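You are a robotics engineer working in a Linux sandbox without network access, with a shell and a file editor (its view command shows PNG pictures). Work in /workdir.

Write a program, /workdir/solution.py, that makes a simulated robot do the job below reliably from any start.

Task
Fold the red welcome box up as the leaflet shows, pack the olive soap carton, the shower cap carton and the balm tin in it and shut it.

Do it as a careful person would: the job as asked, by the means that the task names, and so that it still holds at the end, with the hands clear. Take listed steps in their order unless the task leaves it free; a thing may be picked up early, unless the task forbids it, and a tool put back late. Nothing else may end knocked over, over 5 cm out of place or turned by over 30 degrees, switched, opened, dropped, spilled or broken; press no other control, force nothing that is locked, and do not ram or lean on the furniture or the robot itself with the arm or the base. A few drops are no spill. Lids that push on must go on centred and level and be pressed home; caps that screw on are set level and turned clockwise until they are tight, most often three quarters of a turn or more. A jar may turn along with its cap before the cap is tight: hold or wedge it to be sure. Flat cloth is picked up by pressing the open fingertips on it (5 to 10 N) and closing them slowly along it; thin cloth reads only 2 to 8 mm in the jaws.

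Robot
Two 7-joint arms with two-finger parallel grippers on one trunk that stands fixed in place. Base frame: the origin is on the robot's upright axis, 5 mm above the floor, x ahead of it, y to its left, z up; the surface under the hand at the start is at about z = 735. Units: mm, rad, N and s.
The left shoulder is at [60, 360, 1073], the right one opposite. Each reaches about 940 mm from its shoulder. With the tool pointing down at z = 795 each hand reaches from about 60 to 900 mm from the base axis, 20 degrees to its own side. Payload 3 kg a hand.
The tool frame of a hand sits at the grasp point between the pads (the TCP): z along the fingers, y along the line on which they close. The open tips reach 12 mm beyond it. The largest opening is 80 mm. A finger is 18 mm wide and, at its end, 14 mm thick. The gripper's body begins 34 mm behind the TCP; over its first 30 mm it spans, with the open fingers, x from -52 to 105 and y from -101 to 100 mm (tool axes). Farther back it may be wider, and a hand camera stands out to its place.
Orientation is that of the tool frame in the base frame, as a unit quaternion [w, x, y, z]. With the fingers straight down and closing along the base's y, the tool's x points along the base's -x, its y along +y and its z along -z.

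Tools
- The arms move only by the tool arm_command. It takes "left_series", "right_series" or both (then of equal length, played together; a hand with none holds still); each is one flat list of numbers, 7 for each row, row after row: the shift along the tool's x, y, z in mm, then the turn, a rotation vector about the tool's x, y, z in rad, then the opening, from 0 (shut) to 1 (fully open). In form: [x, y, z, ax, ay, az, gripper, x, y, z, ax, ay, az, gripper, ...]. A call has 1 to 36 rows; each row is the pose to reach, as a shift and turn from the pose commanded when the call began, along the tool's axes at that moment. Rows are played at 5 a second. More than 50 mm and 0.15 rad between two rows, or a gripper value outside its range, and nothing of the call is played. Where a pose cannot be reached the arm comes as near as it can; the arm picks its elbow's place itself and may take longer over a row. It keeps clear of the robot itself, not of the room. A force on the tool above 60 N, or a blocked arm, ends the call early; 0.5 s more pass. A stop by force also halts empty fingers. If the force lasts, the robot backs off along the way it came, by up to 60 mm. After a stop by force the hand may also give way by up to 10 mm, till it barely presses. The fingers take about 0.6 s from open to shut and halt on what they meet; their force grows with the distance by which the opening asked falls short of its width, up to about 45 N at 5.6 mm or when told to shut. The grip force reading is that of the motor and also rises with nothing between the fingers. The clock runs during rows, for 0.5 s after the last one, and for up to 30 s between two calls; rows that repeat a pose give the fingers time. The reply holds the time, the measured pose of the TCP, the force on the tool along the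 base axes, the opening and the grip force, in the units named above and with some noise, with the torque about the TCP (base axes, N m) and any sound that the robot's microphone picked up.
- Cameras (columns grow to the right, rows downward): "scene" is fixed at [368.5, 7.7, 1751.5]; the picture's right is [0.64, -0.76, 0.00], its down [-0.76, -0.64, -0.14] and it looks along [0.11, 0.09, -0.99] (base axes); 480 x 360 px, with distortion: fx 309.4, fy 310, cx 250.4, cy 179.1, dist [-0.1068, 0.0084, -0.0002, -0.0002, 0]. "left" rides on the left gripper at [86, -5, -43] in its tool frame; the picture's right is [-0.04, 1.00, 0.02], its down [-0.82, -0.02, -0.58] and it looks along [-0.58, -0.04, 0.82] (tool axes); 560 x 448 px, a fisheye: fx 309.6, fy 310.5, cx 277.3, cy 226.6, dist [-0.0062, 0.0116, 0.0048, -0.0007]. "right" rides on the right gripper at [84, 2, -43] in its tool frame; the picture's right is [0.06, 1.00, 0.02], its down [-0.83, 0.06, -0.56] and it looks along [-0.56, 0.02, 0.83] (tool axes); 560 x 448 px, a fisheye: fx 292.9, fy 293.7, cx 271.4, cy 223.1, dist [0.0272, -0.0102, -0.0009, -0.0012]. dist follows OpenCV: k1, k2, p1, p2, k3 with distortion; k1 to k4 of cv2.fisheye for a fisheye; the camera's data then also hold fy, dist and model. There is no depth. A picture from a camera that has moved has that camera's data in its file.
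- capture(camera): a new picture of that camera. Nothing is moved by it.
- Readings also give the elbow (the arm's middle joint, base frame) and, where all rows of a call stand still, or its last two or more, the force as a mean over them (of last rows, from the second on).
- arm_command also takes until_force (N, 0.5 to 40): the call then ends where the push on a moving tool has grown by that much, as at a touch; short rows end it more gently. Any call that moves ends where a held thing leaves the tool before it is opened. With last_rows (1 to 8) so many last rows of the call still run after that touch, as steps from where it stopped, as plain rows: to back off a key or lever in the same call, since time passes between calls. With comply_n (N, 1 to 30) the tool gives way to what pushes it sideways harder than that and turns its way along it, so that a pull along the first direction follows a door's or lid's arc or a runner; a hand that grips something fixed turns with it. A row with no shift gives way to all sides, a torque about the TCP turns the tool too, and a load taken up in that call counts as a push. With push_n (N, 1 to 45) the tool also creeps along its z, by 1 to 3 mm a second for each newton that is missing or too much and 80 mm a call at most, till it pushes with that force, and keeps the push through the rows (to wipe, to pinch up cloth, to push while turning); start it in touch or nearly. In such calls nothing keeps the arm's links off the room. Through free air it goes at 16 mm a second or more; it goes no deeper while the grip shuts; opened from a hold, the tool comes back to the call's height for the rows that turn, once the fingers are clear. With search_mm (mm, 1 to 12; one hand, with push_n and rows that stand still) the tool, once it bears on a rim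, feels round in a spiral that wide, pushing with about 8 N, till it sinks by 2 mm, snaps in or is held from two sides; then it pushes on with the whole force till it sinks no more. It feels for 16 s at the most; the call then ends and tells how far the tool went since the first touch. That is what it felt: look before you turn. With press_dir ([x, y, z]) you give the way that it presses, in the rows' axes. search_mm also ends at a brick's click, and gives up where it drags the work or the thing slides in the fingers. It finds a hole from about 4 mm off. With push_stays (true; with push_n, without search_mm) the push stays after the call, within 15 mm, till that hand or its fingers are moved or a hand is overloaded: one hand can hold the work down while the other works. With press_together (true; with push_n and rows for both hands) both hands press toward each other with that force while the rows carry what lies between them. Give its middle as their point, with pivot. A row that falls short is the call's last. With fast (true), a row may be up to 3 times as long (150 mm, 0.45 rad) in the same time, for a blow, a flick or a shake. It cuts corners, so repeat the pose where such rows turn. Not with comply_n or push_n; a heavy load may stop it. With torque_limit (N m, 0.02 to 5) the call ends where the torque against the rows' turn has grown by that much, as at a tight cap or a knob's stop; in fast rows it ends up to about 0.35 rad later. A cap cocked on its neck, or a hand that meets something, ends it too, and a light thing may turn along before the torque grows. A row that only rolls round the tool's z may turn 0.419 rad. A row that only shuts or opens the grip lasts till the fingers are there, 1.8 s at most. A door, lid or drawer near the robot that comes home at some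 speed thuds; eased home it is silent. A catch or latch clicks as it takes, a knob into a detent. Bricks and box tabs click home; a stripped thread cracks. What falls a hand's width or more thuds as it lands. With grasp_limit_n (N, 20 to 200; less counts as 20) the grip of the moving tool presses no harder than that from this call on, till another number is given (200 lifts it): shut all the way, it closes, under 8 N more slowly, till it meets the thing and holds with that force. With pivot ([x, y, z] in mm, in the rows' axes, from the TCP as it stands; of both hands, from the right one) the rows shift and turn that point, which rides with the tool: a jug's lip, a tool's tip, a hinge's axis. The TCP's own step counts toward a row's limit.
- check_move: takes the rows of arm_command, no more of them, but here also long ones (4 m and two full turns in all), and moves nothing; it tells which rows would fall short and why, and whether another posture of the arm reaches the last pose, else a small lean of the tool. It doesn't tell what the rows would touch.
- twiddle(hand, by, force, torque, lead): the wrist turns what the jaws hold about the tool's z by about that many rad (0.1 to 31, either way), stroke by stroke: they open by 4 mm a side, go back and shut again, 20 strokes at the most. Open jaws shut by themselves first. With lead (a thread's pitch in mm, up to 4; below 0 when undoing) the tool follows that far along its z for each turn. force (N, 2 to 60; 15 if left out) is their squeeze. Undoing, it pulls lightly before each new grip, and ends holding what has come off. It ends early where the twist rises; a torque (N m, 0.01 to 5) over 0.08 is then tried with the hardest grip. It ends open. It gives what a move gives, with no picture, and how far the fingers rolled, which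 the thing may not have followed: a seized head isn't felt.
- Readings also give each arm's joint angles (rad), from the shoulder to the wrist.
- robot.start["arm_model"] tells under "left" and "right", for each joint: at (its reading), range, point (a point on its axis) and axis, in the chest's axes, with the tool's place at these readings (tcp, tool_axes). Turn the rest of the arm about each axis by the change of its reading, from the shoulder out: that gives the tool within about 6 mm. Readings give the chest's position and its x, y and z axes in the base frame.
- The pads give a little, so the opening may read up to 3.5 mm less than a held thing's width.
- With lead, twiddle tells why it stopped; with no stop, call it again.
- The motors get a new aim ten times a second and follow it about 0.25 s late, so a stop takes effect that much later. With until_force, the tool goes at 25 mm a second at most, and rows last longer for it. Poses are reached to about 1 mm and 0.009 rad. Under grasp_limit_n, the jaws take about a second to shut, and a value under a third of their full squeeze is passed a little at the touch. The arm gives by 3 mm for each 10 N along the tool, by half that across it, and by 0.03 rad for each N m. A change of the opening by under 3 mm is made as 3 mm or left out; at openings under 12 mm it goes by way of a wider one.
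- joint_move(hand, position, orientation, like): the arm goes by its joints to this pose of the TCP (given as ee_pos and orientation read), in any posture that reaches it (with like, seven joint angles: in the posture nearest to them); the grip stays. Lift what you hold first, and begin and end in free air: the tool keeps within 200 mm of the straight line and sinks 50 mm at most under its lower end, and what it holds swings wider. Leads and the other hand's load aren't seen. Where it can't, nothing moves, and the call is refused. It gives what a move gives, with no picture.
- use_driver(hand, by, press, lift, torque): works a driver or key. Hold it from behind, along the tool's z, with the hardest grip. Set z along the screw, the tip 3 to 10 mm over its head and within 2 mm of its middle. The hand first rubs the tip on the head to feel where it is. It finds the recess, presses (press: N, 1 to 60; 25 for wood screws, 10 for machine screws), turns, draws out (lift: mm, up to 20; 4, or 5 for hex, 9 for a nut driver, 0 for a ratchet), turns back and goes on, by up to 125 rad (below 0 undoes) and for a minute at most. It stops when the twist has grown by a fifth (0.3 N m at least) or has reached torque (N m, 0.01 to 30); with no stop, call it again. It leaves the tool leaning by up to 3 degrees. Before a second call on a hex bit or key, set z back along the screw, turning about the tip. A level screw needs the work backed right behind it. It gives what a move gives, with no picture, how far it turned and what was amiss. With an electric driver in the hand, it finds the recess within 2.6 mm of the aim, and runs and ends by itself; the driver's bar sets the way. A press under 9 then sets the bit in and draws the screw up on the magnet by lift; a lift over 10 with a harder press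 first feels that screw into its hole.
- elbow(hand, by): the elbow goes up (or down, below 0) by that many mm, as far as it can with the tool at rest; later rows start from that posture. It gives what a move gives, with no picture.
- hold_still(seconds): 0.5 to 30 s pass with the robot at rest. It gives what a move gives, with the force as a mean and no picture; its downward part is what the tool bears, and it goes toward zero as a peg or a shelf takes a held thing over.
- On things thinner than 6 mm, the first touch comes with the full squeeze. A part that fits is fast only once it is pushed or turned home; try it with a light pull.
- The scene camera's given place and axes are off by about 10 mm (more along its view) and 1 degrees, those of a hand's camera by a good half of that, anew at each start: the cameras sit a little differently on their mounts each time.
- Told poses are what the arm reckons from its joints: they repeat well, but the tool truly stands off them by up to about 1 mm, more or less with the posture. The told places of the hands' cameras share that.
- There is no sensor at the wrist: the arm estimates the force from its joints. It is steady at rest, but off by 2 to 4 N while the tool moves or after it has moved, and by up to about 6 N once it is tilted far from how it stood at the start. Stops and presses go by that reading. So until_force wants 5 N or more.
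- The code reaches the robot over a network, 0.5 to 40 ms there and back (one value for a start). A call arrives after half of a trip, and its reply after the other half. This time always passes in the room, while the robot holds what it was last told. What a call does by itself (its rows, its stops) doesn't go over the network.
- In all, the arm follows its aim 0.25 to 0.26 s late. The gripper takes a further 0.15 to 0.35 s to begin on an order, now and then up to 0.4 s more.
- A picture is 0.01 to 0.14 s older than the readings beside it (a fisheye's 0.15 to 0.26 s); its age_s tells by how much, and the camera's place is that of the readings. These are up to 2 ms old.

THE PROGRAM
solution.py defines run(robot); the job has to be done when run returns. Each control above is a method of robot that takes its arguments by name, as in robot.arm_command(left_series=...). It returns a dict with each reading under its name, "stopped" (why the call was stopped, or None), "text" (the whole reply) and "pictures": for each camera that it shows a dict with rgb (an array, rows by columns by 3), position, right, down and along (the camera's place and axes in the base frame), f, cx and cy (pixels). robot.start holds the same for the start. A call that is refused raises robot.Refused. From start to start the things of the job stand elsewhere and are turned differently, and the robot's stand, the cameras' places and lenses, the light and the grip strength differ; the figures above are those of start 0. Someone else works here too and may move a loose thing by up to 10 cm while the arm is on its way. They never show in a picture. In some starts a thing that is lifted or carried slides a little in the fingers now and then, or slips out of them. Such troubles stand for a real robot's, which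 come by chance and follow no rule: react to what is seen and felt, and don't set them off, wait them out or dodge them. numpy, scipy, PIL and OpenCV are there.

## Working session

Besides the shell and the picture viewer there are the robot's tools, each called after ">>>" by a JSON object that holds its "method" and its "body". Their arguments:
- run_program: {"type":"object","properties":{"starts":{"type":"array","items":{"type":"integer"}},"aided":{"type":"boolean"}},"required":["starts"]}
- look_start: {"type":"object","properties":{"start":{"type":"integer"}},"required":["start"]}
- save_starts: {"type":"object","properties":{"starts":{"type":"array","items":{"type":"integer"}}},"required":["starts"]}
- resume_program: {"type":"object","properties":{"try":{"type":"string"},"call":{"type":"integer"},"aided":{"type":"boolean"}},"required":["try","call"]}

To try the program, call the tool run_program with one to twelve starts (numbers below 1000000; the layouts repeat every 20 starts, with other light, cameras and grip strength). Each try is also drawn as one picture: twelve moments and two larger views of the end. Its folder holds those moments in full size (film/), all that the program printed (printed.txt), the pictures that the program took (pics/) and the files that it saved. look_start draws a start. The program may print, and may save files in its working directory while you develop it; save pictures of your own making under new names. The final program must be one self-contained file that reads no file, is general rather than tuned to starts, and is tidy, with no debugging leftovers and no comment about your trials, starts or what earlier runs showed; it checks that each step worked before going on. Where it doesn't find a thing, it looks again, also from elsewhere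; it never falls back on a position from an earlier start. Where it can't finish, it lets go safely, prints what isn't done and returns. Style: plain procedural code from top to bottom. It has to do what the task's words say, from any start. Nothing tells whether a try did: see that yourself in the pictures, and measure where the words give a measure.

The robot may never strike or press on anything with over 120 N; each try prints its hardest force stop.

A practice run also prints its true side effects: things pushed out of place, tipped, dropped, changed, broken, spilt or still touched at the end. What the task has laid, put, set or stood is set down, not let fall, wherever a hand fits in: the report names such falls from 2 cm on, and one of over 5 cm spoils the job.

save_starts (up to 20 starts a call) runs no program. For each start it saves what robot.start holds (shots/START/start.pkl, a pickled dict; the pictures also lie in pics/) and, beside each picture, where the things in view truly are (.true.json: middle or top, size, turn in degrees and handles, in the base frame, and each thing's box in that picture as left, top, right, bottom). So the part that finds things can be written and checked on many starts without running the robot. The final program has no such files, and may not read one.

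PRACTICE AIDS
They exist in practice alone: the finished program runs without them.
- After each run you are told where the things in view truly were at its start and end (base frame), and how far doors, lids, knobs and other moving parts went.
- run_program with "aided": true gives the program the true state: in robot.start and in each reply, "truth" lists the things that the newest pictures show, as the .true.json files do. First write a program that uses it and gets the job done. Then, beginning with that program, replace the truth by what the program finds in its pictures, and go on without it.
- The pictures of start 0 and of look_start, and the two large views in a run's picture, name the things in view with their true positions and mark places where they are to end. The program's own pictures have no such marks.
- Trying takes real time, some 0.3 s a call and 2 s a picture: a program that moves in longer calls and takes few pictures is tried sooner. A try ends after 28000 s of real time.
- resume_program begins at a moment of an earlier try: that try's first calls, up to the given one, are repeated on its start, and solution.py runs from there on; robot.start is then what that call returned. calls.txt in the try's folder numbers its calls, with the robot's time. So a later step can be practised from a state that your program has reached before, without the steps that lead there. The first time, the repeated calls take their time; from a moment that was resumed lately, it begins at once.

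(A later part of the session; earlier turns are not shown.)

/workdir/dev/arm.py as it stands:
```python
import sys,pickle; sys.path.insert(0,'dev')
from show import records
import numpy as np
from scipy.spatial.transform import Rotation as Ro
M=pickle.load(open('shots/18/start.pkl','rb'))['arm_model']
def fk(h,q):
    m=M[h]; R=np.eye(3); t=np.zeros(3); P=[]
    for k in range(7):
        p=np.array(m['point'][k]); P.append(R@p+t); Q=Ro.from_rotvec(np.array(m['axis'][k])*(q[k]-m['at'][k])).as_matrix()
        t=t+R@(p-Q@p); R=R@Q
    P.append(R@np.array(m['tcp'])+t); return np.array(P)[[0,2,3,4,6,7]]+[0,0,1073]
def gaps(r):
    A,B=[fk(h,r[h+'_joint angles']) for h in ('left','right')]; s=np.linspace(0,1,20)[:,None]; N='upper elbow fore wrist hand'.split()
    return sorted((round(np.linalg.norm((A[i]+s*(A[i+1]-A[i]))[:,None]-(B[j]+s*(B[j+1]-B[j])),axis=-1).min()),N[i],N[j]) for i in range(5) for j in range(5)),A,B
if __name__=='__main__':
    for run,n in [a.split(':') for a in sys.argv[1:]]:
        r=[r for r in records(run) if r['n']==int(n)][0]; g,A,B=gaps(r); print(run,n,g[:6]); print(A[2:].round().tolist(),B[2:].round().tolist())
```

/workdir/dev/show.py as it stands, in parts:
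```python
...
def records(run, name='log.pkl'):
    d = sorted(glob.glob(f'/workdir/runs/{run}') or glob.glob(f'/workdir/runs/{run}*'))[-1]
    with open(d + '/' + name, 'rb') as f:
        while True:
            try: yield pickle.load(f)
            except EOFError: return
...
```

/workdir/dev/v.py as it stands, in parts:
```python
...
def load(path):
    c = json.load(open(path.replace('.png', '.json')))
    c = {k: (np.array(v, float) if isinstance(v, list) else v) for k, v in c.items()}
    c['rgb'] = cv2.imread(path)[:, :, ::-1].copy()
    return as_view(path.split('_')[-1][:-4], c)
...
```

```bash
cd /workdir && python3 dev/arm.py 047_start44:153 047_start49:165 047_start44:143 047_start44:151; python3 - <<'E'
import sys; sys.path.insert(0,'dev')
from show import records
for run in ('047_start44','047_start49','047_start43','047_start55','047_start52','047_start56'):
    R=[r for r in records(run) if r['tag']=='fold_back' and 'left_ee_pos' in r]
    r=R[8]; print(run,{k:round(r['box'][k]) for k in ('x','y','yaw')}, r['left_joint angles'], r['right_joint angles'], r['right_ee_pos'])
E
```

```text
047_start44 153 [(140, 'fore', 'hand'), (140, 'wrist', 'hand'), (174, 'fore', 'wrist'), (174, 'wrist', 'wrist'), (200, 'hand', 'hand'), (277, 'hand', 'wrist')]
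[[285.0, 213.0, 1259.0], [498.0, -23.0, 1030.0], [545.0, -30.0, 900.0], [554.0, 26.0, 818.0]] [[69.0, -358.0, 1399.0], [391.0, -200.0, 1239.0], [470.0, -161.0, 1132.0], [471.0, -160.0, 1032.0]]
047_start49 165 [(147, 'fore', 'hand'), (147, 'wrist', 'hand'), (172, 'fore', 'wrist'), (172, 'wrist', 'wrist'), (195, 'hand', 'hand'), (269, 'hand', 'wrist')]
[[331.0, 268.0, 1230.0], [514.0, -20.0, 1036.0], [550.0, -30.0, 902.0], [560.0, 26.0, 820.0]] [[72.0, -357.0, 1399.0], [390.0, -201.0, 1230.0], [470.0, -161.0, 1124.0], [470.0, -161.0, 1024.0]]
047_start44 143 [(521, 'hand', 'hand'), (522, 'hand', 'wrist'), (522, 'wrist', 'hand'), (522, 'wrist', 'wrist'), (540, 'fore', 'hand'), (540, 'fore', 'wrist')]
[[22.0, 359.0, 1397.0], [382.0, 360.0, 1240.0], [470.0, 360.0, 1133.0], [469.0, 360.0, 1033.0]] [[70.0, -358.0, 1399.0], [392.0, -201.0, 1239.0], [471.0, -162.0, 1132.0], [471.0, -161.0, 1032.0]]
047_start44 151 [(164, 'fore', 'hand'), (164, 'wrist', 'hand'), (207, 'fore', 'wrist'), (207, 'wrist', 'wrist'), (232, 'hand', 'hand'), (310, 'hand', 'wrist')]
[[293.0, 217.0, 1252.0], [502.0, -2.0, 1002.0], [547.0, -11.0, 872.0], [557.0, 45.0, 789.0]] [[69.0, -358.0, 1399.0], [391.0, -200.0, 1239.0], [470.0, -161.0, 1132.0], [471.0, -160.0, 1032.0]]
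047_start44 {'x': 478, 'y': 92, 'yaw': -10} [0.475, 0.742, 0.255, 1.758, -0.771, 1.15, -0.546] [0.485, -0.227, -0.033, 2.431, -0.003, 0.932, 0.449] [470.3, -160.4, 1031.6]
047_start49 {'x': 486, 'y': 100, 'yaw': -10} [0.094, 0.909, 0.703, 1.717, -1.101, 1.356, -0.422] [0.499, -0.218, -0.044, 2.445, -0.01, 0.908, 0.459] [469.8, -159.6, 1024.4]
047_start43 {'x': 438, 'y': 140, 'yaw': -10} [0.199, 0.709, 0.503, 1.977, -0.993, 1.143, -0.384] [0.517, -0.199, -0.061, 2.45, -0.012, 0.888, 0.456] [470.8, -159.4, 1014.3]
047_start55 {'x': 566, 'y': 108, 'yaw': -10} [-0.846, 1.175, 1.035, 1.812, 0.033, 0.813, -1.861] [1.278, -0.283, -0.81, 2.445, -0.255, 0.913, 0.649] [469.6, -159.8, 1012.5]
047_start52 {'x': 526, 'y': 164, 'yaw': 5} [0.29, 0.789, 0.26, 1.682, -0.737, 1.206, -0.524] [0.995, -0.255, -0.529, 2.433, -0.157, 0.935, 0.569] [469.8, -160.0, 1027.7]
047_start56 {'x': 542, 'y': 164, 'yaw': 5} [0.086, 0.92, 0.513, 1.587, -0.937, 1.319, -0.456] [0.923, -0.22, -0.461, 2.449, -0.129, 0.895, 0.55] [470.4, -159.4, 1013.9]
```

```bash
cd /workdir && python3 dev/show.py 047_start40 fold_front | cut -c1-200 | head -24; echo; python3 dev/show.py 047_start43 fold_front | cut -c1-200 | head -20; echo;  python3 dev/show.py 047_start44 fold_front | cut -c1-200 | head -20
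```

```text
== fold_front
156 t320 R(-159.5,-140.4,148.2)F(0,0,1)w69.9 box(0,1,0,0) S+69 S-80 FE+86 FE-86 BE+88 BE-87
157 t324 L(86.4,51.0,80.9)F(-2,0,0)w43.7
158 t325 L(86.6,51.0,61.0)F(-2,0,0)
159 t327 L(86.9,33.6,29.4)F(-2,0,0)
160 t329 L(86.6,33.8,29.7)F(-2,0,0)w2.8 S+90
161 t335 L(90.6,-17.3,29.7)F(0,-1,2) box(25,48,-65,0)
162 t339 R(-0.8,-227.0,26.6)F(-1,0,1) box(-1,2,0,0)
163 t340 R(-1.0,-226.4,6.8)F(0,0,1)
164 t342 R(-1.5,-226.8,3.0)F(-1,0,2) STOP 
165 t344 R(-0.8,-214.0,2.9)F(-1,-5,2) box(0,4,0,0)
166 t347 R(-1.2,-209.8,23.2)F(-1,-5,-2) box(0,6,0,0) FW7 WT5 IW4
167 t352 R(-0.0,-160.7,95.5)F(0,0,0) box(-1,2,0,0) WT-1 IW-1
168 t356 R(27.6,-107.9,58.0)F(1,0,1)
169 t361 R(27.9,-64.3,46.1)F(0,1,2)
170 t366 R(27.9,-42.3,44.8)F(0,0,0)w43.0 FE+90
171 t367 L(86.1,34.4,29.7)F(1,-2,-1)w29.9 S+84
172 t369 L(86.0,95.9,144.5)F(0,-3,0) S+82
173 t374 R(27.5,-51.2,30.0)F(0,-1,-1)w25.5 box(-1,3,0,0) S+80 FE+87
174 t377 R(27.4,-44.3,16.1)F(1,0,0)w40.7
175 t380 R(27.8,-57.8,15.8)F(0,0,-1)w11.5 box(-1,4,0,0)
176 t381 R(27.8,-57.8,15.7)F(0,0,-1)w2.8 box(-1,5,0,0) FE+90
177 t382 R(27.4,-56.6,15.6)F(0,-1,0)w13.8 FE+86
178 t383 R(27.7,-56.6,10.9)F(-1,0,0)

== fold_front
105 t228 R(-159.8,-139.9,150.1)F(2,2,-3)w69.7 box(0,0,0,0) S+70 S-80 FE+88 FE-88 BE+87 BE-87
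106 t232 L(85.9,50.9,80.5)F(1,1,0)w43.7
107 t233 L(86.9,51.2,60.7)F(-1,0,0)
108 t235 L(86.7,34.6,29.1)F(-2,1,0)
109 t237 L(86.6,34.5,30.1)F(-2,1,3)w2.8 box(1,-1,0,0) S+90
110 t242 L(14.7,-63.5,30.2)F(0,-2,7) box(-52,0,-65,0)
111 t246 l(86.8,34.7,30.2)F(1,-2,6) R(-0.6,-227.5,26.5)F(0,0,1) box(1,0,0,0)
112 t248 l(86.8,34.8,30.2)F(1,-2,6) R(-0.2,-227.1,6.8)F(-1,0,0)
113 t250 R(-1.1,-226.7,0.8)F(-1,-1,0) STOP 
114 t251 R(-0.4,-214.4,0.8)F(0,-4,1)w69.2 box(1,3,0,0)
115 t255 l(87.3,37.8,30.8)F(3,5,-1) R(-1.7,-210.0,21.3)F(-1,-7,-1) box(1,4,-1,0) FW6 WT6 IW5
116 t259 R(-1.0,-160.7,92.7)F(0,0,-1)w69.7 box(1,0,0,0) FW16 WT-1 IW-1
117 t264 R(28.6,-108.6,55.5)F(0,0,1)
118 t269 R(29.0,-64.8,44.1)F(1,0,1)
119 t274 R(28.3,-43.0,42.1)F(0,2,-1)w42.8 FE+92
120 t275 L(86.5,34.6,30.1)F(3,-1,1)w29.7 S+84
121 t278 L(87.4,94.2,145.3)F(1,-2,1) box(1,1,0,0) S+81 FE+90
122 t282 R(28.6,-51.5,27.9)F(1,1,0)w25.8 box(1,3,0,0) FE+88
123 t285 R(28.9,-45.2,13.3)F(-1,0,0)w40.9

== fold_front
104 t221 R(-160.5,-140.2,150.8)F(2,-1,0)w70.0 box(2,2,0,0) S+69 S-80 FE+85 FE-85 BE+86 BE-86
105 t225 L(86.4,50.2,80.9)F(0,0,0)w43.9
106 t226 L(86.3,51.5,61.3)F(0,-1,0)
107 t228 L(86.6,34.0,28.9)F(0,1,0) box(1,2,0,0)
108 t230 L(86.5,34.4,30.0)F(1,0,2)w2.9 box(0,1,0,0) S+90
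109 t234 L(114.3,4.7,29.8)F(-1,2,4) box(26,34,-39,0)
110 t237 R(-0.7,-227.1,27.0)F(1,0,0) box(0,0,0,0)
111 t238 R(-0.6,-227.1,7.2)F(2,2,1)
112 t240 R(-0.5,-227.6,0.3)F(1,1,0) box(-1,0,0,0) STOP 
113 t242 R(-0.7,-215.5,0.5)F(-1,-7,0) box(0,3,0,0)
114 t245 R(-0.8,-211.5,20.8)F(-1,-4,-1) box(0,4,0,0) FW7 WT5 IW5
115 t250 R(-0.6,-161.9,92.7)F(2,-1,-2) box(-1,1,0,0) FE+87 FW52 WT10 IW9
116 t254 R(28.4,-110.9,54.3)F(2,-2,0) FE+90 FE-90 FW90 WT4 IW3
117 t260 l(87.8,40.7,30.0)F(1,14,-1) R(30.7,-73.0,46.1)F(-2,-16,7)w68.8 box(0,9,-1,0) S-83 FE+123 FE-103 FW92 WT61 IW14
118 t264 l(86.1,37.8,29.9)F(0,10,-1) R(30.0,-46.8,44.4)F(1,-7,8)w41.9 box(-2,7,-1,0) S-88 FE+106 FE-106 WT78 IW17
119 t266 L(85.9,34.1,29.9)F(0,1,0)w29.9 r(28.9,-43.8,43.8)F(2,-2,6) box(-3,9,-1,0) FE+101 WT80
120 t268 L(85.5,95.5,145.1)F(0,0,-1) r(28.8,-43.6,43.3)F(1,-2,6) box(-2,10,-1,0) S+88 FE+93 FE-104 FW91 WT82 IW15
121 t273 R(29.6,-51.6,30.9)F(3,0,11)w24.5 box(-2,5,-1,0) S+90 S-90 FE+92 FE-92 WT98 IW46
122 t276 R(28.6,-45.5,13.3)F(2,2,4)w40.7 box(-2,3,-1,0) FE+91 FE-91 IW44
```

```bash
cd /workdir && python3 dev/show.py 047_start40 fold_sides | cut -c1-240 | head -34
```

```text
== fold_sides
69 t132 L(182.9,35.0,27.0)F(0,1,2)w72.0 R(-56.9,-0.1,31.9)F(1,-1,1)w49.9 box(0,1,0,0)
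70 t133 L(182.3,34.6,7.3)F(0,1,1) R(-56.3,-0.1,13.0)F(1,0,0)
71 t135 R(-55.9,0.4,7.3)F(0,0,2) STOP 
72 t137 R(-54.2,0.4,7.2)F(-5,-1,26) box(1,1,0,0)
73 t138 R(-54.2,0.4,7.2)F(-4,1,27) box(2,1,0,0)
74 t140 L(182.0,35.1,3.0)F(0,0,-1) r(-54.1,0.4,7.2)F(-4,1,27) STOP 
75 t142 L(173.3,35.5,3.2)F(13,-1,0)w71.3 r(-54.1,0.4,7.2)F(-5,1,27)
76 t145 L(167.3,35.6,26.6)F(10,1,0) r(-54.2,0.4,7.2)F(-5,1,27) box(1,1,0,0) S+28
77 t149 L(100.6,34.5,18.0)F(4,0,5)w71.8 r(-54.2,0.4,7.2)F(-5,1,27) S+135 FE+-2 BE+-2
78 t160 l(100.4,34.5,17.8)F(4,0,5) r(-54.1,0.3,7.2)F(-5,0,27) FE+-3 BE+-3
79 t162 L(136.1,35.4,24.1)F(-2,1,0) r(-54.1,0.3,7.2)F(-4,0,27) box(2,1,0,0) S+81 FE+-1 BE+-1
80 t163 L(135.1,35.2,93.8)F(-1,-1,-1) r(-54.0,0.3,7.2)F(-4,0,27)
81 t165 R(-57.1,-0.2,82.5)F(-1,0,0) box(1,1,0,0)
82 t167 L(56.4,-0.4,31.3)F(-1,0,-1)w49.9 R(-182.0,-34.5,28.0)F(0,0,0)w72.0
83 t169 L(56.2,0.2,13.4)F(-1,0,0) R(-180.9,-35.5,14.9)F(0,-1,4) STOP 
84 t170 R(-180.9,-35.5,15.0)F(1,0,1)w80.0
85 t174 R(-182.1,-36.4,199.3)F(0,0,-1)
86 t175 L(56.1,0.2,13.3)F(-1,0,-1)w58.0
87 t178 L(65.8,-0.6,199.5)F(-1,-1,-2)
88 t180 L(148.2,76.4,169.4)F(-1,0,0)w80.0 R(-151.0,49.9,170.4)F(1,0,0)
89 t181
== fold_sides+
92 t184 L(56.2,-0.6,33.4)F(-1,0,0)w49.9 R(-182.5,-34.7,26.4)F(-1,1,1)w72.0 box(0,1,0,0)
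93 t186 L(55.6,-0.2,13.3)F(-1,0,1) R(-182.0,-34.8,7.4)F(1,1,1)
94 t187 L(56.1,-0.0,6.9)F(-1,0,1) box(-1,1,0,0) STOP 
95 t189 L(56.2,-0.2,6.4)F(-4,7,28)
96 t191 L(56.2,-0.2,6.4)F(-4,4,25)
97 t193 l(56.3,-0.3,6.4)F(-3,3,25) R(-182.4,-33.9,3.2)F(0,2,1) box(-1,0,0,0) STOP 
98 t194 l(57.2,-0.6,6.4)F(0,3,26) R(-171.1,-34.9,3.2)F(-9,2,3) box(1,0,0,0)
99 t198 l(57.5,-0.9,6.4)F(1,3,25) R(-165.2,-34.5,24.9)F(-9,1,-1) S-25
100 t202 l(57.6,-0.8,6.4)F(0,1,26) R(-97.0,-34.4,19.4)F(-2,-2,5) S-134
101 t212 l(57.6,-1.0,6.4)F(0,1,25)
102 t214 l(57.6,-1.0,6.4)F(0,1,26) R(-134.6,-34.3,25.5)F(0,1,2) S-79
```

```bash
cd /workdir && G=1 python3 dev/show.py 047_start45 fold_ears | cut -c1-240 | head -50; grep place runs/047_start40/log.txt runs/047_start45/log.txt | sed 's/np.float64//g' | cut -c1-150
```

```text
== fold_ears
81 t184 R(-166.5,-37.8,108.5)F(2,-1,-1)w0.0 box(0,1,0,0) S+80 S-79 FE+-1 BE+-1 STOP stopped in row 6 (right hand): the arm was blocked (forearm  | the right forearm leant on something, up to 38 N
82 t186 R(-166.4,-37.8,108.5)F(2,-1,0)w30.0
83 t188 R(-171.1,-38.0,200.2)F(2,0,-1)
84 t189 L(143.9,78.7,170.2)F(0,0,1)w79.9
85 t190 L(143.8,78.7,200.0)F(0,0,0)
86 t192 L(147.9,75.9,169.5)F(1,1,1) R(-149.9,50.1,169.6)F(1,0,0)w79.9
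87 t193
== fold_ears+
90 t195 R(-169.5,-50.0,100.6)F(2,0,-1)w0.0 box(-1,1,0,0) | the right forearm leant on something, up to 17 N
91 t198 L(101.4,13.1,81.6)F(0,0,1)w44.0 box(0,1,0,0) | the right forearm leant on something, up to 16 N
92 t200 L(101.2,12.2,61.2)F(1,0,2) | the right forearm leant on something, up to 14 N
93 t202 L(93.6,-0.1,28.3)F(1,-1,2) [L.cam~BE+:-11] | the right forearm leant on something, up to 14 N
94 t204 L(93.3,-0.0,28.6)F(1,-1,2)w2.8 box(0,0,0,0) S+76 [L.cam~BE+:-11] | the right forearm leant on something, up to 13 N
95 t205 R(-165.8,-51.1,100.7)F(1,0,-1) box(0,1,0,0) [L.cam~BE+:-10] STOP stopped in row 3 (right hand): the arm was blocked; the comm | the right forearm leant on something, up to 31 N
runs/047_start40/log.txt:# place walls ((55.88553331095979), (486.0), (268.0), 55)
runs/047_start40/log.txt:    raise RuntimeError("a hand could not reach its place" if outcome == "short" else "a hand met something on its way")
runs/047_start40/log.txt:# place front ((183.6746604765779), (462.0), (316.0), -10)
runs/047_start45/log.txt:# place walls ((17.133409151086077), (518.0), (108.0), 65)
runs/047_start45/log.txt:    raise RuntimeError("a hand could not reach its place" if outcome == "short" else "a hand met something on its way")
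runs/047_start45/log.txt:    raise RuntimeError("a hand could not reach its place" if outcome == "short" else "a hand met something on its way")
```

```bash
cd /workdir && python3 dev/arm.py 047_start45:81 047_start45:90 047_start45:95 047_start45:86; python3 - <<'E'
import sys; sys.path.insert(0,'dev')
from show import records
for r in records('047_start45'):
    if 'right_ee_pos' in r and (r['n']%6==0 or r['n'] in (81,90,95)): print(r['n'], r['tag'], r['right_joint angles'], r['right_elbow'], r['right_ee_pos'])
E
ls runs/047_start45; python3 -c "
import json
for s in (0,1,3,5,2):
    d=json.load(open([f for f in __import__('glob').glob(f'shots/{s}/pics/*scene*.true.json')][0]))
    d=d if isinstance(d,list) else d.get('things',d)
    print(s,[(t['name'],t.get('centre'),t.get('size')) for t in d if 'welcome' not in t['name'] and 'carton' not in t['name'] and 'tin' not in t['name']])
"
```

```text
047_start45 81 [(337, 'hand', 'hand'), (342, 'hand', 'wrist'), (348, 'wrist', 'hand'), (348, 'wrist', 'wrist'), (398, 'fore', 'hand'), (398, 'fore', 'wrist')]
[[143.0, 342.0, 1388.0], [425.0, 289.0, 1120.0], [512.0, 274.0, 1013.0], [512.0, 273.0, 913.0]] [[229.0, -315.0, 1349.0], [413.0, -140.0, 1049.0], [477.0, -67.0, 950.0], [481.0, -58.0, 851.0]]
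047_start45 90 [(348, 'hand', 'hand'), (353, 'hand', 'wrist'), (360, 'wrist', 'hand'), (360, 'wrist', 'wrist'), (411, 'fore', 'hand'), (411, 'fore', 'wrist')]
[[147.0, 340.0, 1387.0], [430.0, 290.0, 1119.0], [517.0, 276.0, 1012.0], [517.0, 275.0, 912.0]] [[240.0, -321.0, 1342.0], [424.0, -150.0, 1040.0], [487.0, -76.0, 942.0], [492.0, -67.0, 842.0]]
047_start45 95 [(273, 'fore', 'hand'), (273, 'fore', 'wrist'), (273, 'wrist', 'hand'), (273, 'wrist', 'wrist'), (279, 'hand', 'hand'), (319, 'hand', 'wrist')]
[[260.0, 247.0, 1305.0], [472.0, 197.0, 977.0], [538.0, 233.0, 861.0], [559.0, 198.0, 770.0]] [[242.0, -320.0, 1341.0], [426.0, -147.0, 1040.0], [490.0, -73.0, 943.0], [495.0, -63.0, 843.0]]
047_start45 86 [(297, 'wrist', 'hand'), (297, 'wrist', 'wrist'), (300, 'hand', 'hand'), (300, 'hand', 'wrist'), (314, 'fore', 'hand'), (314, 'fore', 'wrist')]
[[147.0, 340.0, 1387.0], [430.0, 291.0, 1119.0], [517.0, 276.0, 1012.0], [517.0, 276.0, 912.0]] [[164.0, -300.0, 1377.0], [356.0, -73.0, 1119.0], [409.0, -4.0, 1012.0], [409.0, -4.0, 912.0]]
6 survey [0.524, 0.649, 0.208, 1.225, -0.133, 1.279, -1.19] [272.0, -218.0, 1276.1] [637.9, 93.0, 1037.3]
18 lay_out [0.876, 0.696, -0.019, 1.957, 0.03, 0.487, 0.89] [231.0, -155.9, 1262.1] [457.3, 98.7, 755.1]
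24 lay_out [0.456, 0.154, 0.403, 2.346, -0.098, 0.654, -0.04] [156.0, -277.1, 1374.1] [394.0, 29.7, 912.7]
30 lay_out [0.4, 0.838, 0.284, 1.724, -0.36, 0.628, -0.637] [315.9, -226.9, 1225.9] [576.8, 48.5, 754.9]
36 lay_out [0.518, 0.253, 0.429, 2.218, -0.169, 0.696, 0.325] [174.9, -254.9, 1360.0] [381.1, 85.7, 912.2]
42 lay_out [0.56, 0.595, 0.23, 2.204, -0.353, 0.368, 0.407] [256.0, -215.0, 1290.0] [422.9, 40.2, 754.8]
48 lay_out [0.168, 0.119, 0.614, 2.412, -0.106, 0.627, -0.272] [155.1, -296.0, 1379.0] [408.8, -8.2, 912.3]
54 fold_sides [0.405, 0.731, 0.297, 2.056, -0.464, 0.241, -0.073] [297.9, -230.9, 1254.9] [495.0, 57.4, 747.2]
60 fold_sides [0.407, 0.731, 0.293, 2.059, -0.464, 0.234, -0.068] [298.0, -231.0, 1256.1] [495.1, 57.1, 747.3]
66 fold_sides [0.36, 0.55, 0.197, 2.325, -0.339, 0.286, 0.335] [273.0, -262.9, 1300.1] [472.5, -71.0, 749.0]
72 fold_sides [0.319, 0.656, 0.29, 2.213, -0.272, 0.07, 0.284] [295.1, -257.8, 1275.1] [508.3, 4.2, 760.1]
78 fold_sides [-0.01, 0.136, 0.791, 2.41, -0.162, 0.63, -0.222] [161.0, -302.1, 1378.1] [409.2, -7.8, 912.9]
81 fold_ears [0.007, 0.333, 0.565, 2.386, -0.297, 0.407, -0.314] [229.1, -315.0, 1349.1] [481.5, -58.0, 851.2]
84 fold_ears [-0.115, 0.075, 0.721, 2.391, 0.01, 0.611, -0.531] [151.1, -316.1, 1383.1] [479.7, -62.2, 942.7]
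90 fold_ears+ [-0.03, 0.37, 0.569, 2.37, -0.361, 0.396, -0.295] [240.1, -321.0, 1342.8] [491.4, -65.8, 843.3]
95 fold_ears+ [-0.024, 0.377, 0.567, 2.358, -0.365, 0.396, -0.295] [241.9, -320.1, 1341.0] [494.0, -63.0, 843.4]
calls.txt
film
film.png
log.pkl
log.txt
looks.pkl
marks.pkl
pics
printed.txt
solution.py
0 [('toiletries tray', [506.0, -62.0, 741.0], [133.0, 268.0, 13.0])]
1 [('toiletries tray', [468.0, -37.0, 743.0], [131.0, 253.0, 11.0]), ('box leaflet', [766.0, 214.0, 870.0], [420.0, 193.0, 265.0])]
3 [('box leaflet', [743.0, 155.0, 866.0], [420.0, 193.0, 265.0])]
5 []
2 [('toiletries tray', [460.0, -159.0, 755.0], [139.0, 240.0, 12.0])]
```

```bash
cd /workdir && cat > dev/elb.py <<'E'
import sys,glob,os; sys.path.insert(0,'dev')
from show import records
import numpy as np
for d in sorted(sum([glob.glob(f'runs/{a}*') for a in sys.argv[1:]],[])):
    worst={}
    for r in records(os.path.basename(d)):
        if 'right_elbow' in r:
            x,y,z=r['right_elbow']; g=np.hypot(max(0,250-x),max(0,y+385))-70
            t=r['tag'].strip('+').split()[0]
            if g<worst.get(t,(1e9,))[0]: worst[t]=(g,r['n'],x,y,r['right_joint angles'][2])
    print(os.path.basename(d),' '.join(f'{t}:{g:.0f}@{n}({x:.0f},{y:.0f},j3={j:.1f})' for t,(g,n,x,y,j) in worst.items() if g<45))
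E
python3 dev/elb.py 039 040 047
```

```text
039_start1 
039_start5 fold_ears:-7@92(292,-322,j3=0.8)
039_start6 fold_ears:16@113(309,-299,j3=0.6)
039_start8 lay_out:39@68(239,-276,j3=0.2)
040_start0 
040_start1 
040_start23 
040_start5 fold_sides:37@61(245,-278,j3=0.4) fold_ears:-1@77(332,-316,j3=0.7)
040_start6 
040_start8 
047_start40 
047_start43 
047_start44 fold_ears:-1@68(282,-316,j3=0.7)
047_start45 lay_out:27@45(249,-288,j3=0.4) fold_sides:13@76(249,-302,j3=0.5) fold_ears:-5@90(240,-321,j3=0.6)
047_start49 
047_start52 fold_sides:36@52(237,-280,j3=0.4) fold_ears:10@68(321,-305,j3=0.6)
047_start55 
047_start56 
```

View /workdir/runs/047_start45/film.png

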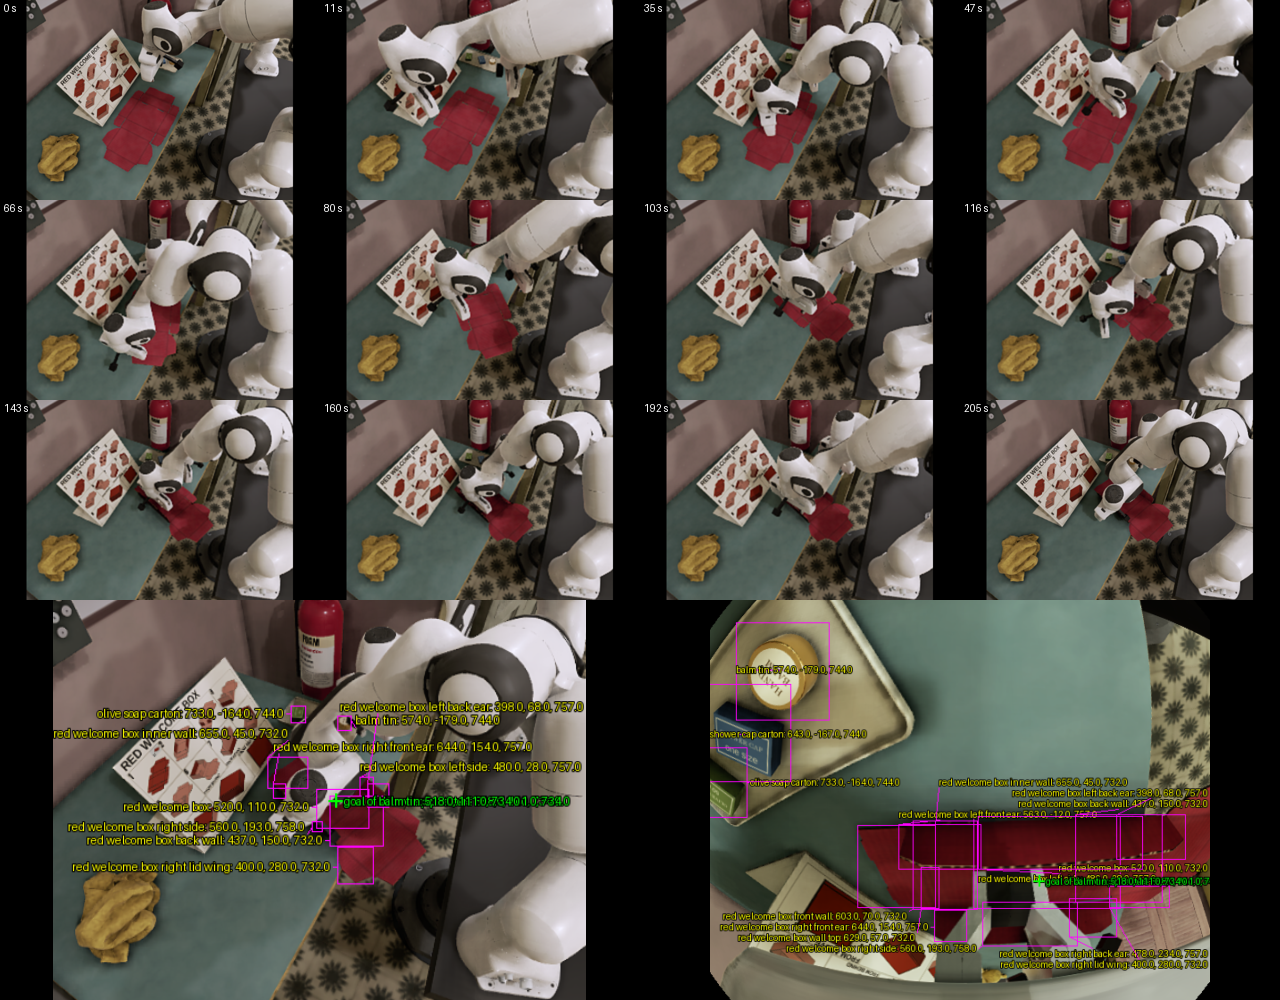

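```bash
cd /workdir && python3 - <<'E'
import sys; sys.path.insert(0,'dev')
from show import records
for run in ('047_start52','047_start56','039_start6'):
    print(run, 'max grip', max(r.get('right_gripper_force',0) for r in records(run)))
    for r in records(run):
        if r['tag'].startswith('pack') and 'right_gripper_force' in r and (r['right_gripper_force']>3 or 'crack' in r['text']):
            print('  ',r['n'],r['tag'],round(r['t'],1),r['right_gripper_width'],r['right_gripper_force'],r['right_contact_force'],r['kw'],[l for l in r['text'].split('\n') if 'heard' in l], [(t['size']) for t in r.get('truth',[]) if 'shower' in t['name']])
E
```

```text
047_start52 max grip 47.7
   229 pack oliv 503.8 43.4 17.7 [1.5, 0.4, 1.9] {'right_series': 3, 'grasp_limit_n': 20} [] [[60.0, 40.0, 18.0]]
   230 pack oliv 504.9 43.4 17.6 [1.0, -0.2, 1.5] {'right_series': 3} [] [[60.0, 40.0, 18.0]]
   231 pack oliv 506.4 43.4 18.1 [2.8, 0.2, 0.3] {'right_series': 5} [] [[60.0, 40.0, 18.0]]
   232 pack oliv 509.7 43.4 18.6 [2.5, -1.2, 1.3] {'right_series': 14} [] [[60.0, 40.0, 18.0]]
   233 pack oliv 511.8 43.4 18.2 [0.9, -0.4, 0.6] {'right_series': 8, 'until_force': 7} [] [[60.0, 40.0, 18.0]]
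   234 pack oliv 516.3 43.4 18.6 [1.9, 0.8, 3.7] {'right_series': 19, 'until_force': 6.0} [] [[60.0, 40.0, 18.0]]
   247 pack show 539.8 49.0 16.8 [1.0, 0.5, 3.6] {'right_series': 3, 'grasp_limit_n': 20} ['heard: crack'] [[60.0, 40.0, 18.0]]
   275 pack show 588.8 44.3 13.4 [1.2, 0.8, 2.1] {'right_series': 3, 'grasp_limit_n': 20} [] [[60.0, 40.0, 18.0]]
   276 pack show 589.9 40.9 15.8 [-0.8, -0.4, 0.8] {'right_series': 3} [] [[60.0, 40.0, 18.0]]
   277 pack show 591.4 38.0 15.6 [1.6, -1.4, 0.7] {'right_series': 5} [] [[60.0, 40.0, 18.0]]
047_start56 max grip 45.5
   230 pack oliv 505.0 38.8 17.8 [0.0, -0.2, 0.4] {'right_series': 3, 'grasp_limit_n': 20} [] [[60.0, 40.0, 18.0]]
   231 pack oliv 506.1 38.8 17.5 [0.7, 0.2, -0.7] {'right_series': 3} [] [[60.0, 40.0, 18.0]]
   232 pack oliv 507.6 38.8 17.1 [1.0, 0.7, 0.4] {'right_series': 5} [] [[60.0, 40.0, 18.0]]
   233 pack oliv 513.4 38.8 17.2 [-0.5, -0.5, 0.5] {'right_series': 26} [] [[60.0, 40.0, 18.0]]
   234 pack oliv 515.5 38.8 17.9 [0.6, 0.2, -0.3] {'right_series': 8, 'until_force': 7} [] [[60.0, 40.0, 18.0]]
   235 pack oliv 520.0 38.8 17.5 [-0.5, -0.4, 1.2] {'right_series': 19, 'until_force': 6.0} [] [[60.0, 40.0, 18.0]]
   248 pack show 543.7 58.4 16.2 [-0.6, 1.9, 1.7] {'right_series': 3, 'grasp_limit_n': 20} [] [[60.0, 40.0, 18.0]]
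   249 pack show 544.8 58.4 16.9 [-0.2, 0.0, -0.6] {'right_series': 3} [] [[60.0, 40.0, 18.0]]
   250 pack show 546.9 58.1 17.5 [-0.5, -0.3, -0.5] {'right_series': 5} [] [[60.0, 40.0, 18.0]]
   251 pack show 550.0 58.1 17.6 [-0.5, -0.3, 0.0] {'right_series': 13} [] [[60.0, 40.0, 18.0]]
   252 pack show 552.1 58.1 17.5 [-0.2, -0.4, -0.4] {'right_series': 8, 'until_force': 7} [] [[60.0, 40.0, 18.0]]
   253 pack show 556.6 58.1 17.5 [0.8, -0.8, 1.2] {'right_series': 19, 'until_force': 6.0} [] [[60.0, 40.0, 18.0]]
   266 pack balm 576.9 44.4 17.4 [1.0, -0.5, 1.5] {'right_series': 3, 'grasp_limit_n': 20} [] [[60.0, 40.0, 18.0]]
   267 pack balm 578.0 44.4 17.3 [-0.1, -0.2, -1.6] {'right_series': 3} [] [[60.0, 40.0, 18.0]]
   268 pack balm 579.5 44.4 17.1 [0.5, 0.6, 0.6] {'right_series': 5} [] [[60.0, 40.0, 18.0]]
   269 pack balm 581.9 44.4 17.5 [0.2, -1.3, -1.5] {'right_series': 9} [] [[60.0, 40.0, 18.0]]
   270 pack balm 584.0 44.4 17.2 [0.8, -1.4, 0.0] {'right_series': 8, 'until_force': 7} [] [[60.0, 40.0, 18.0]]
   271 pack balm 588.3 44.4 17.5 [-1.2, 0.8, 4.2] {'right_series': 19, 'until_force': 6.0} [] [[60.0, 40.0, 18.0]]
039_start6 max grip 35.4
   295 pack oliv 612.9 42.0 20.6 [-0.6, 0.2, 0.0] {'right_series': 3, 'grasp_limit_n': 20} [] [[60.0, 40.0, 18.0]]
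   296 pack oliv 614.0 42.0 20.8 [0.1, 0.3, -1.6] {'right_series': 3} [] [[60.0, 40.0, 18.0]]
   297 pack oliv 615.5 42.0 20.9 [-0.7, -0.5, -1.1] {'right_series': 5} [] [[60.0, 40.0, 18.0]]
   298 pack oliv 620.4 42.0 20.1 [-0.9, -1.6, -0.4] {'right_series': 22} [] [[60.0, 40.0, 18.0]]
   299 pack oliv 622.5 42.0 21.3 [-0.1, -1.1, 0.5] {'right_series': 8, 'until_force': 7} [] [[60.0, 40.0, 18.0]]
   300 pack oliv 626.8 42.0 20.6 [-0.6, -2.4, 4.3] {'right_series': 19, 'until_force': 6.0} [] [[60.0, 40.0, 18.0]]
   313 pack show 651.6 58.0 19.3 [0.6, -1.6, 0.7] {'right_series': 3, 'grasp_limit_n': 20} [] [[60.0, 40.0, 18.0]]
   314 pack show 652.7 58.0 20.1 [0.8, -0.8, 0.4] {'right_series': 3} [] [[60.0, 40.0, 18.0]]
   315 pack show 654.2 58.0 19.5 [-0.5, -2.4, -0.6] {'right_series': 5} [] [[60.0, 40.0, 18.0]]
   316 pack show 657.8 58.0 20.0 [0.4, -0.9, -0.1] {'right_series': 15} [] [[60.0, 40.0, 18.0]]
   317 pack show 659.9 58.0 19.4 [0.5, -1.1, 1.0] {'right_series': 8, 'until_force': 7} [] [[60.0, 40.0, 18.0]]
   318 pack show 664.5 58.0 19.6 [1.7, -1.7, 1.1] {'right_series': 19, 'until_force': 6.0} [] [[60.0, 40.0, 18.0]]
   331 pack balm 686.0 45.8 20.7 [-1.2, -0.1, 3.3] {'right_series': 3, 'grasp_limit_n': 20} [] [[60.0, 40.0, 18.0]]
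   332 pack balm 687.1 45.8 20.8 [-0.1, -0.7, -0.5] {'right_series': 3} [] [[60.0, 40.0, 18.0]]
   333 pack balm 688.6 45.8 20.1 [0.6, -1.0, -1.6] {'right_series': 5} [] [[60.0, 40.0, 18.0]]
   334 pack balm 690.9 45.8 20.7 [-0.3, -0.2, 1.1] {'right_series': 9} [] [[60.0, 40.0, 18.0]]
   335 pack balm 693.0 45.8 20.2 [-0.1, -0.6, -0.1] {'right_series': 8, 'until_force': 7} [] [[60.0, 40.0, 18.0]]
   336 pack balm 697.7 45.8 20.8 [-0.5, -0.9, 0.2] {'right_series': 19, 'until_force': 6.0} [] [[60.0, 40.0, 18.0]]
```

```bash
cd /workdir && for r in 048 049 050 051 052; do echo "== $r"; cut -c1-110 runs/${r}_start52/printed.txt | head -24; done; sed -n '/^def run/,$p' runs/052_start52/solution.py | tail -30
```

```text
== 048
60.5:60.1/0.3 60:60.1/0.4 59.6:59.4/1.4 59.2:59.2/2.4 58.8:60.1/0.0 58.4:58.5/5.8 58:58.7/5.2 57:58.3/6.7 55:5
== 049
58.8:58.9/4.1 58.9/3.7 | CRACK 58.8 59.2
== 050
70 70.0/0.0 69 70.0/0.0 68.4 70.0/0.1 68 67.0/0.0 66 67.0/0.0 65 64.1/0.0 63 64.1/0.0 
 60: 60.1/0.7 60.1/0.4 60.3/0.1 60.3/0.6 60.3/0.0 60.3/0.1 
 59.4: 59.6/1.3 58.3/5.5 59.6/1.4 CRACK 59.4 59.8
== 051

 59.6: 59.6/2.1 59.8/1.2 59.9/1.0 60.1/0.1CRACK 
== 052

 58.5: 58.9/4.1 58.3/5.8 57.8/6.1 59.8/0.0 59.8/0.1 59.8/0.1 59.8/0.0 59.8/0.0 59.8/0.0 59.8/0.1 59.8/0.1 59.8
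 57.5: 58.0/5.2 50.0/10.8CRACK 
55 54.5/0.0 55 54.5/0.2 55 54.5/0.1 55 54.5/0.0 55 54.7/0.0 53 52.7/0.0 53 52.7/0.2 53 52.7/0.0 51.5 51.8/0.0 
def run(robot):
    def jaw(o, n=3, z=0, **kw):
        t = jaw.t; r = robot.arm_command(right_series=[0,0,z,0,0,0,o/80]*n, grasp_limit_n=20, **kw); jaw.t = r['t']
        return f"{r['right_gripper_width']}/{r['right_gripper_force']}" + 'CRACK' * ('crack' in r['text'])
    jaw.t = 0
    jaw(77, z=-1); jaw(64)
    for o in (58.5, 57.5):
        print('\n', o, end=': ')
        for _ in range(15):
            s = jaw(o, 6); print(s, end=' ')
            if 'CRACK' in s: break
            jaw(64)
        else: continue
        break
    print()
    for o in (64, 55, 64, 55, 64, 55, 64, 55, 64, 55, 64, 53, 64, 53, 64, 53, 64, 51.5, 64, 51.5, 64, 51.5):
        s = jaw(o, 6)
        if o < 64: print(o, s, end=' ')
```

```bash
cd /workdir && cat runs/054_start52/printed.txt | cut -c1-260; cat runs/054_start52/solution.py; for r in 048 049 050 051; do echo "== $r"; sed -n '/^def run/,$p' runs/${r}_start52/solution.py | tail -n +5; done; cat runs/048_start52/printed.txt
```

```text
Traceback (most recent call last):
  File "solution.py", line 18, in run
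    print(round(W + d, 1), ' '.join([jaw(W + 8), jaw(W + d, 4)][1] for _ in range(8)), file=out)
                           ~~~~~~~~^^^^^^^^^^^^^^^^^^^^^^^^^^^^^^^^^^^^^^^^^^^^^^^^^^
  File "solution.py", line 18, in <genexpr>
    print(round(W + d, 1), ' '.join([jaw(W + 8), jaw(W + d, 4)][1] for _ in range(8)), file=out)
                                                 ~~~^^^^^^^^^^
  File "solution.py", line 9, in jaw
    r = robot.arm_command(right_series=[0,0,0,0,0,0,o/80]*n, **kw)
Refused: -0.00625 is not a number from 0 to 1
import numpy as np
from scipy.spatial.transform import Rotation
def run(robot):
    out = open('out.txt', 'w')
    w, x, y, z = robot.start['right_orientation']; R = Rotation.from_quat([x, y, z, w]).as_matrix()
    def go(d, o):
        robot.arm_command(right_series=[float(v) for k in range(1, 11) for v in list(R.T @ np.array(d) * k / 10) + [0, 0, 0, o / 80]])
    def jaw(o, n=3, **kw):
        r = robot.arm_command(right_series=[0,0,0,0,0,0,o/80]*n, **kw)
        return f"{r['right_gripper_width']}" + (f"/{r['right_gripper_force']:.0f}" if r['right_gripper_force'] > 0.6 else '') + 'CRACK' * ('crack' in r['text'])
    go((0, 0, 40), 77); jaw(77, grasp_limit_n=200)
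    for a, b, n in ((67, 59.3, 4), (64, 58.5, 4), (62.5, 59.3, 4), (67, 59.3, 1), (75, 59.3, 4)):
        print(a, b, n, ' '.join(jaw(a) + '>' + jaw(b, n) for _ in range(9)), file=out)
    go((-78, -8.5, 0), 66); go((0, 0, -40), 66)
    print([t['size'] for t in robot.start['truth'] if 'balm' in t['name']], jaw(0, grasp_limit_n=20), jaw(0, grasp_limit_n=200), file=out)
    W = float(jaw(0, grasp_limit_n=20).split('/')[0]); jaw(60, grasp_limit_n=200)
    for d in (1.5, 1, 0.5, 0, -0.5, -1, -2, -3):
        print(round(W + d, 1), ' '.join([jaw(W + 8), jaw(W + d, 4)][1] for _ in range(8)), file=out)
    out.close()
== 048
        return f"{o}:{r['right_gripper_width']}/{r['right_gripper_force']}"
    for o in (60.5, 60, 59.6, 59.2, 58.8, 58.4, 58, 57, 55):
        jaw(64); print(jaw(o, 6, grasp_limit_n=20), end=' ')
    for start in (63, 66, 70, 77, 77, 77):
        jaw(start); print(start, jaw(0, 3, grasp_limit_n=20), end=' ')
    for f in (22, 24, 26, 28, 31, 35, 40, 45):
        print(f, jaw(0, 5, grasp_limit_n=f), end=' ')
== 049
        return f"{o}:{r['right_gripper_width']}/{r['right_gripper_force']}"
    jaw(77, z=-1)
    for o in (58.8, 58.8, 58, 58, 57, 57, 56, 56, 59, 55, 55, 59, 54, 59):
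        jaw(64); print(jaw(o, 4), jaw(o, 8).split(':')[1], end=' | ')
== 050
        return f"{r['right_gripper_width']}/{r['right_gripper_force']}"
    jaw(77, z=-1, grasp_limit_n=20)
    for o in (70, 69, 68.4, 68, 66, 65, 63): print(o, jaw(o), end=' ')
    for o in (60, 59.4, 58.8, 58.2, 57.6, 57, 56, 55):
        print('\n', o, end=': ')
        for _ in range(6):
            jaw(max(o + 3.2, 61.5)); print(jaw(o), end=' ')
== 051
        cv2.putText(im, label, (3, 14), 0, 0.5, (0, 0, 255), 1); pics.append(im)
    def jaw(o, n=3, z=0, **kw):
        r = robot.arm_command(right_series=[0,0,z,0,0,0,o/80]*n, **kw)
        return f"{r['right_gripper_width']}/{r['right_gripper_force']}" + 'CRACK' * ('crack' in r['text'])
    jaw(77, z=-1, grasp_limit_n=20); jaw(67); pic('start')
    def series():
        for o in (59.6, 59.2, 58.6, 58, 57, 56, 55, 0):
            print('\n', o, end=': ')
            for _ in range(10 if o > 58 else 4):
                s = jaw(o, 4); print(s, end=' ')
                if 'CRACK' in s: pic(s); jaw(67); pic('after'); return
                jaw(67)
            pic(str(o))
    series()
    pics += [pics[0] * 0] * (-len(pics) % 3)
    cv2.imwrite('sheet.png', np.vstack([np.hstack(pics[i:i + 3]) for i in range(0, len(pics), 3)]))
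60.5:60.1/0.3 60:60.1/0.4 59.6:59.4/1.4 59.2:59.2/2.4 58.8:60.1/0.0 58.4:58.5/5.8 58:58.7/5.2 57:58.3/6.7 55:56.0/7.0 CRACK 0 48.6
```

```bash
cd /workdir && cat runs/054_start52/out.txt | cut -c1-200; cat runs/053_start52/out.txt runs/053_start52/printed.txt 2>/dev/null | cut -c1-200 | head -12
```

```text
67 59.3 4 67.0>59.0 67.0>59.0 67.0>59.0 67.0>59.0 67.0>59.0 67.0>59.0 67.0>59.0 67.0>59.0 67.0>59.0
64 58.5 4 64.1>58.0 64.1>58.0 64.1>58.0 64.1>58.0 64.1>58.0 64.1>58.0 64.1>58.0 64.1>58.0 64.1>58.0
62.5 59.3 4 61.9>59.0 61.9>59.0 61.9>59.0 61.9>59.0 61.9>59.0 61.9>59.0 61.9>59.0 61.9>59.0 61.9>59.0
67 59.3 1 67.0>59.0 67.0>59.0 67.0>59.0 67.0>59.0 67.0>59.0 67.0>59.0 67.0>59.0 67.0>59.0 67.0>59.0
75 59.3 4 75.1>59.0 75.1>59.0 75.1>59.0 75.1>59.0 75.1>59.0 75.1>59.0 75.1>59.0 75.1>59.0 75.1>59.0
[[42.0, 42.0, 17.0]] 0.0/36 0.0/37
1.5 0.0/36 0.0/36 0.0/36 0.0/36 0.0/36 0.0/37 0.0/36 0.0/36
1.0 0.0/36 0.0/36 0.0/37 0.0/36 0.0/36 0.0/36 0.0/36 0.0/36
0.5 0.0/37 0.0/36 0.0/36 0.0/36 0.0/36 0.0/36 0.0/36 0.0/36
0.0 0.0/36 0.0/37 0.0/37 0.0/36 0.0/36 0.0/36 0.0/36 0.0/37

 59.3: 59.4/2 58.3/6 59.6/1 58.9/0CRACK 
```

```bash
cd /workdir && cat > dev/j0.py <<'E'
import numpy as np
def run(robot):
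    out = open('out.txt', 'w', buffering=1)
    S = {'z': 0.0, 'o': 77}
    def go(z=None, o=None, n=3, rate=3.0, **kw):
        z = S['z'] if z is None else z; o = S['o'] if o is None else o
        k = max(1, int(np.ceil(abs(z - S['z']) / rate)))
        rows = [v for i in list(range(1, k + 1)) + [k] * (n - 1) for v in (0, 0, -(z - S['z']) * i / k, 0, 0, 0, o / 80)]
        r = robot.arm_command(right_series=[float(v) for v in rows], **kw); S.update(z=z, o=o, r=r)
        s = f"{r['right_gripper_width']}/{r['right_gripper_force']}"
        if 'crack' in r['text']:
            print(s, 'CRACK', z, o, file=out); raise StopIteration
        return s
    def fz(): return f"F{S['r']['right_contact_force'][2]:.0f}"
    def height():
        r = robot.capture(camera='right')
        return [t['foot_top_z'][0] for t in r['truth'] if 'shower' in t['name']]
    def say(*a): print(*a, file=out)
    try: body(go, fz, height, say)
    except StopIteration: pass
E
cat dev/j0.py > solution.py; cat >> solution.py <<'E'
def body(go, fz, height, say):
    go(1, 77, grasp_limit_n=200); say(height())
    for _ in range(2):
        go(1, 68); say('B', go(1, 60.2), go(5), height(), go(1))
    for o in (59.2,) * 5 + (58.2,) * 3:
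        go(1, 69); a = go(1, 61.2); go(1, 69); go(12); b = go(12, o)
        say('A', a, b, go(9), fz(), go(7), fz(), go(5), fz(), go(1), fz(), go(5), height(), go(1))
    for _ in range(20):
        go(1, 70); say('C', go(1, 62.2), go(1, 59.2), go(1))
E
```

```text
(no output)
```

>>> {"method": "resume_program", "body": {"try": "047_start52", "call": 246, "aided": true}}

```text
start 52: the program ran to its end; ended at 773 s after 188 calls; force stops 0; side effects: wb cap is still touched; picture: runs/055_start52/film.png
truly, at the start (base frame, mm): red welcome box middle [492.0, 163.0, 746.0], turned 23.0 degrees; olive soap carton middle [653.0, -167.0, 759.0], turned -97.0 degrees; red welcome box inside top [491.0, 165.0, 748.0], turned 23.0 degrees; shower cap carton middle [581.0, -144.0, 758.0], turned -100.0 degrees; balm tin middle [502.0, -152.0, 758.0], turned -158.0 degrees; toiletries tray middle [579.0, -162.0, 751.0], turned 97.0 degrees; red welcome box right side middle [595.0, 207.0, 746.0], turned to -0.0 degrees (shut 90.0, open 0.0); red welcome box right back ear middle [560.0, 291.0, 746.0], turned to 0.0 degrees (shut 90.0, open 0.0); red welcome box back wall middle [456.0, 248.0, 746.0], turned to -0.0 degrees (shut 90.0, open 0.0); red welcome box right front ear middle [631.0, 122.0, 746.0], turned to -0.0 degrees (shut 90.0, open 0.0); red welcome box front wall middle [528.0, 78.0, 746.0], turned to -0.0 degrees (shut 90.0, open 0.0); red welcome box wall top middle [539.0, 52.0, 746.0], turned to -0.0 degrees (shut 90.0, open 0.0); red welcome box right lid wing middle [514.0, 370.0, 746.0], turned to 0.0 degrees (shut 90.0, open 0.0); red welcome box left side middle [389.0, 120.0, 746.0], turned to -0.0 degrees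 (shut 90.0, open 0.0); red welcome box lid middle [422.0, 329.0, 746.0], turned to -0.0 degrees (shut 90.0, open 0.0); red welcome box inner wall middle [550.0, 25.0, 746.0], turned to -0.0 degrees (shut 90.0, open 0.0)
truly, at the end (base frame, mm): red welcome box middle [553.0, 75.0, 746.0], turned 0.0 degrees; olive soap carton middle [550.0, 79.0, 758.0], turned -90.0 degrees; red welcome box inside top [553.0, 77.0, 748.0], turned 0.0 degrees; shower cap carton middle [588.0, -127.0, 758.0], turned -96.0 degrees; balm tin middle [507.0, -136.0, 758.0], turned -157.0 degrees; toiletries tray middle [584.0, -154.0, 751.0], turned 96.0 degrees; red welcome box front wall middle [554.0, 9.0, 772.0], turned to 89.4 degrees (shut 90.0, open 0.0); red welcome box wall top middle [554.0, 12.0, 797.0], turned to 88.8 degrees (shut 90.0, open 0.0); red welcome box inner wall middle [554.0, 16.0, 772.0], turned to 90.3 degrees (shut 90.0, open 0.0); red welcome box lid flap middle [552.0, 274.0, 875.0], turned to 65.6 degrees (shut 90.0, open 0.0); red welcome box right side middle [640.0, 76.0, 772.0], turned to 90.1 degrees (shut 90.0, open 0.0); red welcome box left lid wing middle [470.0, 220.0, 833.0], turned to 90.3 degrees (shut 90.0, open 0.0); red welcome box left side middle [466.0, 75.0, 772.0], turned to 89.1 degrees (shut 90.0, open 0.0); red welcome box lid middle [552.0, 230.0, 816.0], turned to -0.2 degrees (shut 90.0, open 0.0); red welcome box right back ear middle [611.0, 141.0, 772.0], turned to 86.4 degrees (shut 90.0, open 0.0); red welcome box right lid wing middle [634.0, 222.0, 833.0], turned to 90.0 degrees (shut 90.0, open 0.0)
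truly, parts that move: red welcome box right side turns from 90 (shut) to 0 (open) degrees: -0 at the start, -0 to 90.1 on the way, 90.1 at the end; red welcome box right back ear turns from 90 (shut) to 0 (open) degrees: 0 at the start, 0 to 86.4 on the way, 86.4 at the end; red welcome box back wall turns from 90 (shut) to 0 (open) degrees: -0 at the start, -0 to -0 on the way, -0 at the end; red welcome box right front ear turns from 90 (shut) to 0 (open) degrees: -0 at the start, -0 to -0 on the way, -0 at the end; red welcome box front wall turns from 90 (shut) to 0 (open) degrees: -0 at the start, -0 to 89.4 on the way, 89.4 at the end; red welcome box wall top turns from 90 (shut) to 0 (open) degrees: -0 at the start, -0 to 88.8 on the way, 88.8 at the end; red welcome box right lid wing turns from 90 (shut) to 0 (open) degrees: 0 at the start, 0 to 90 on the way, 90 at the end; red welcome box left side turns from 90 (shut) to 0 (open) degrees: -0 at the start, -0 to 89.1 on the way, 89.1 at the end
```

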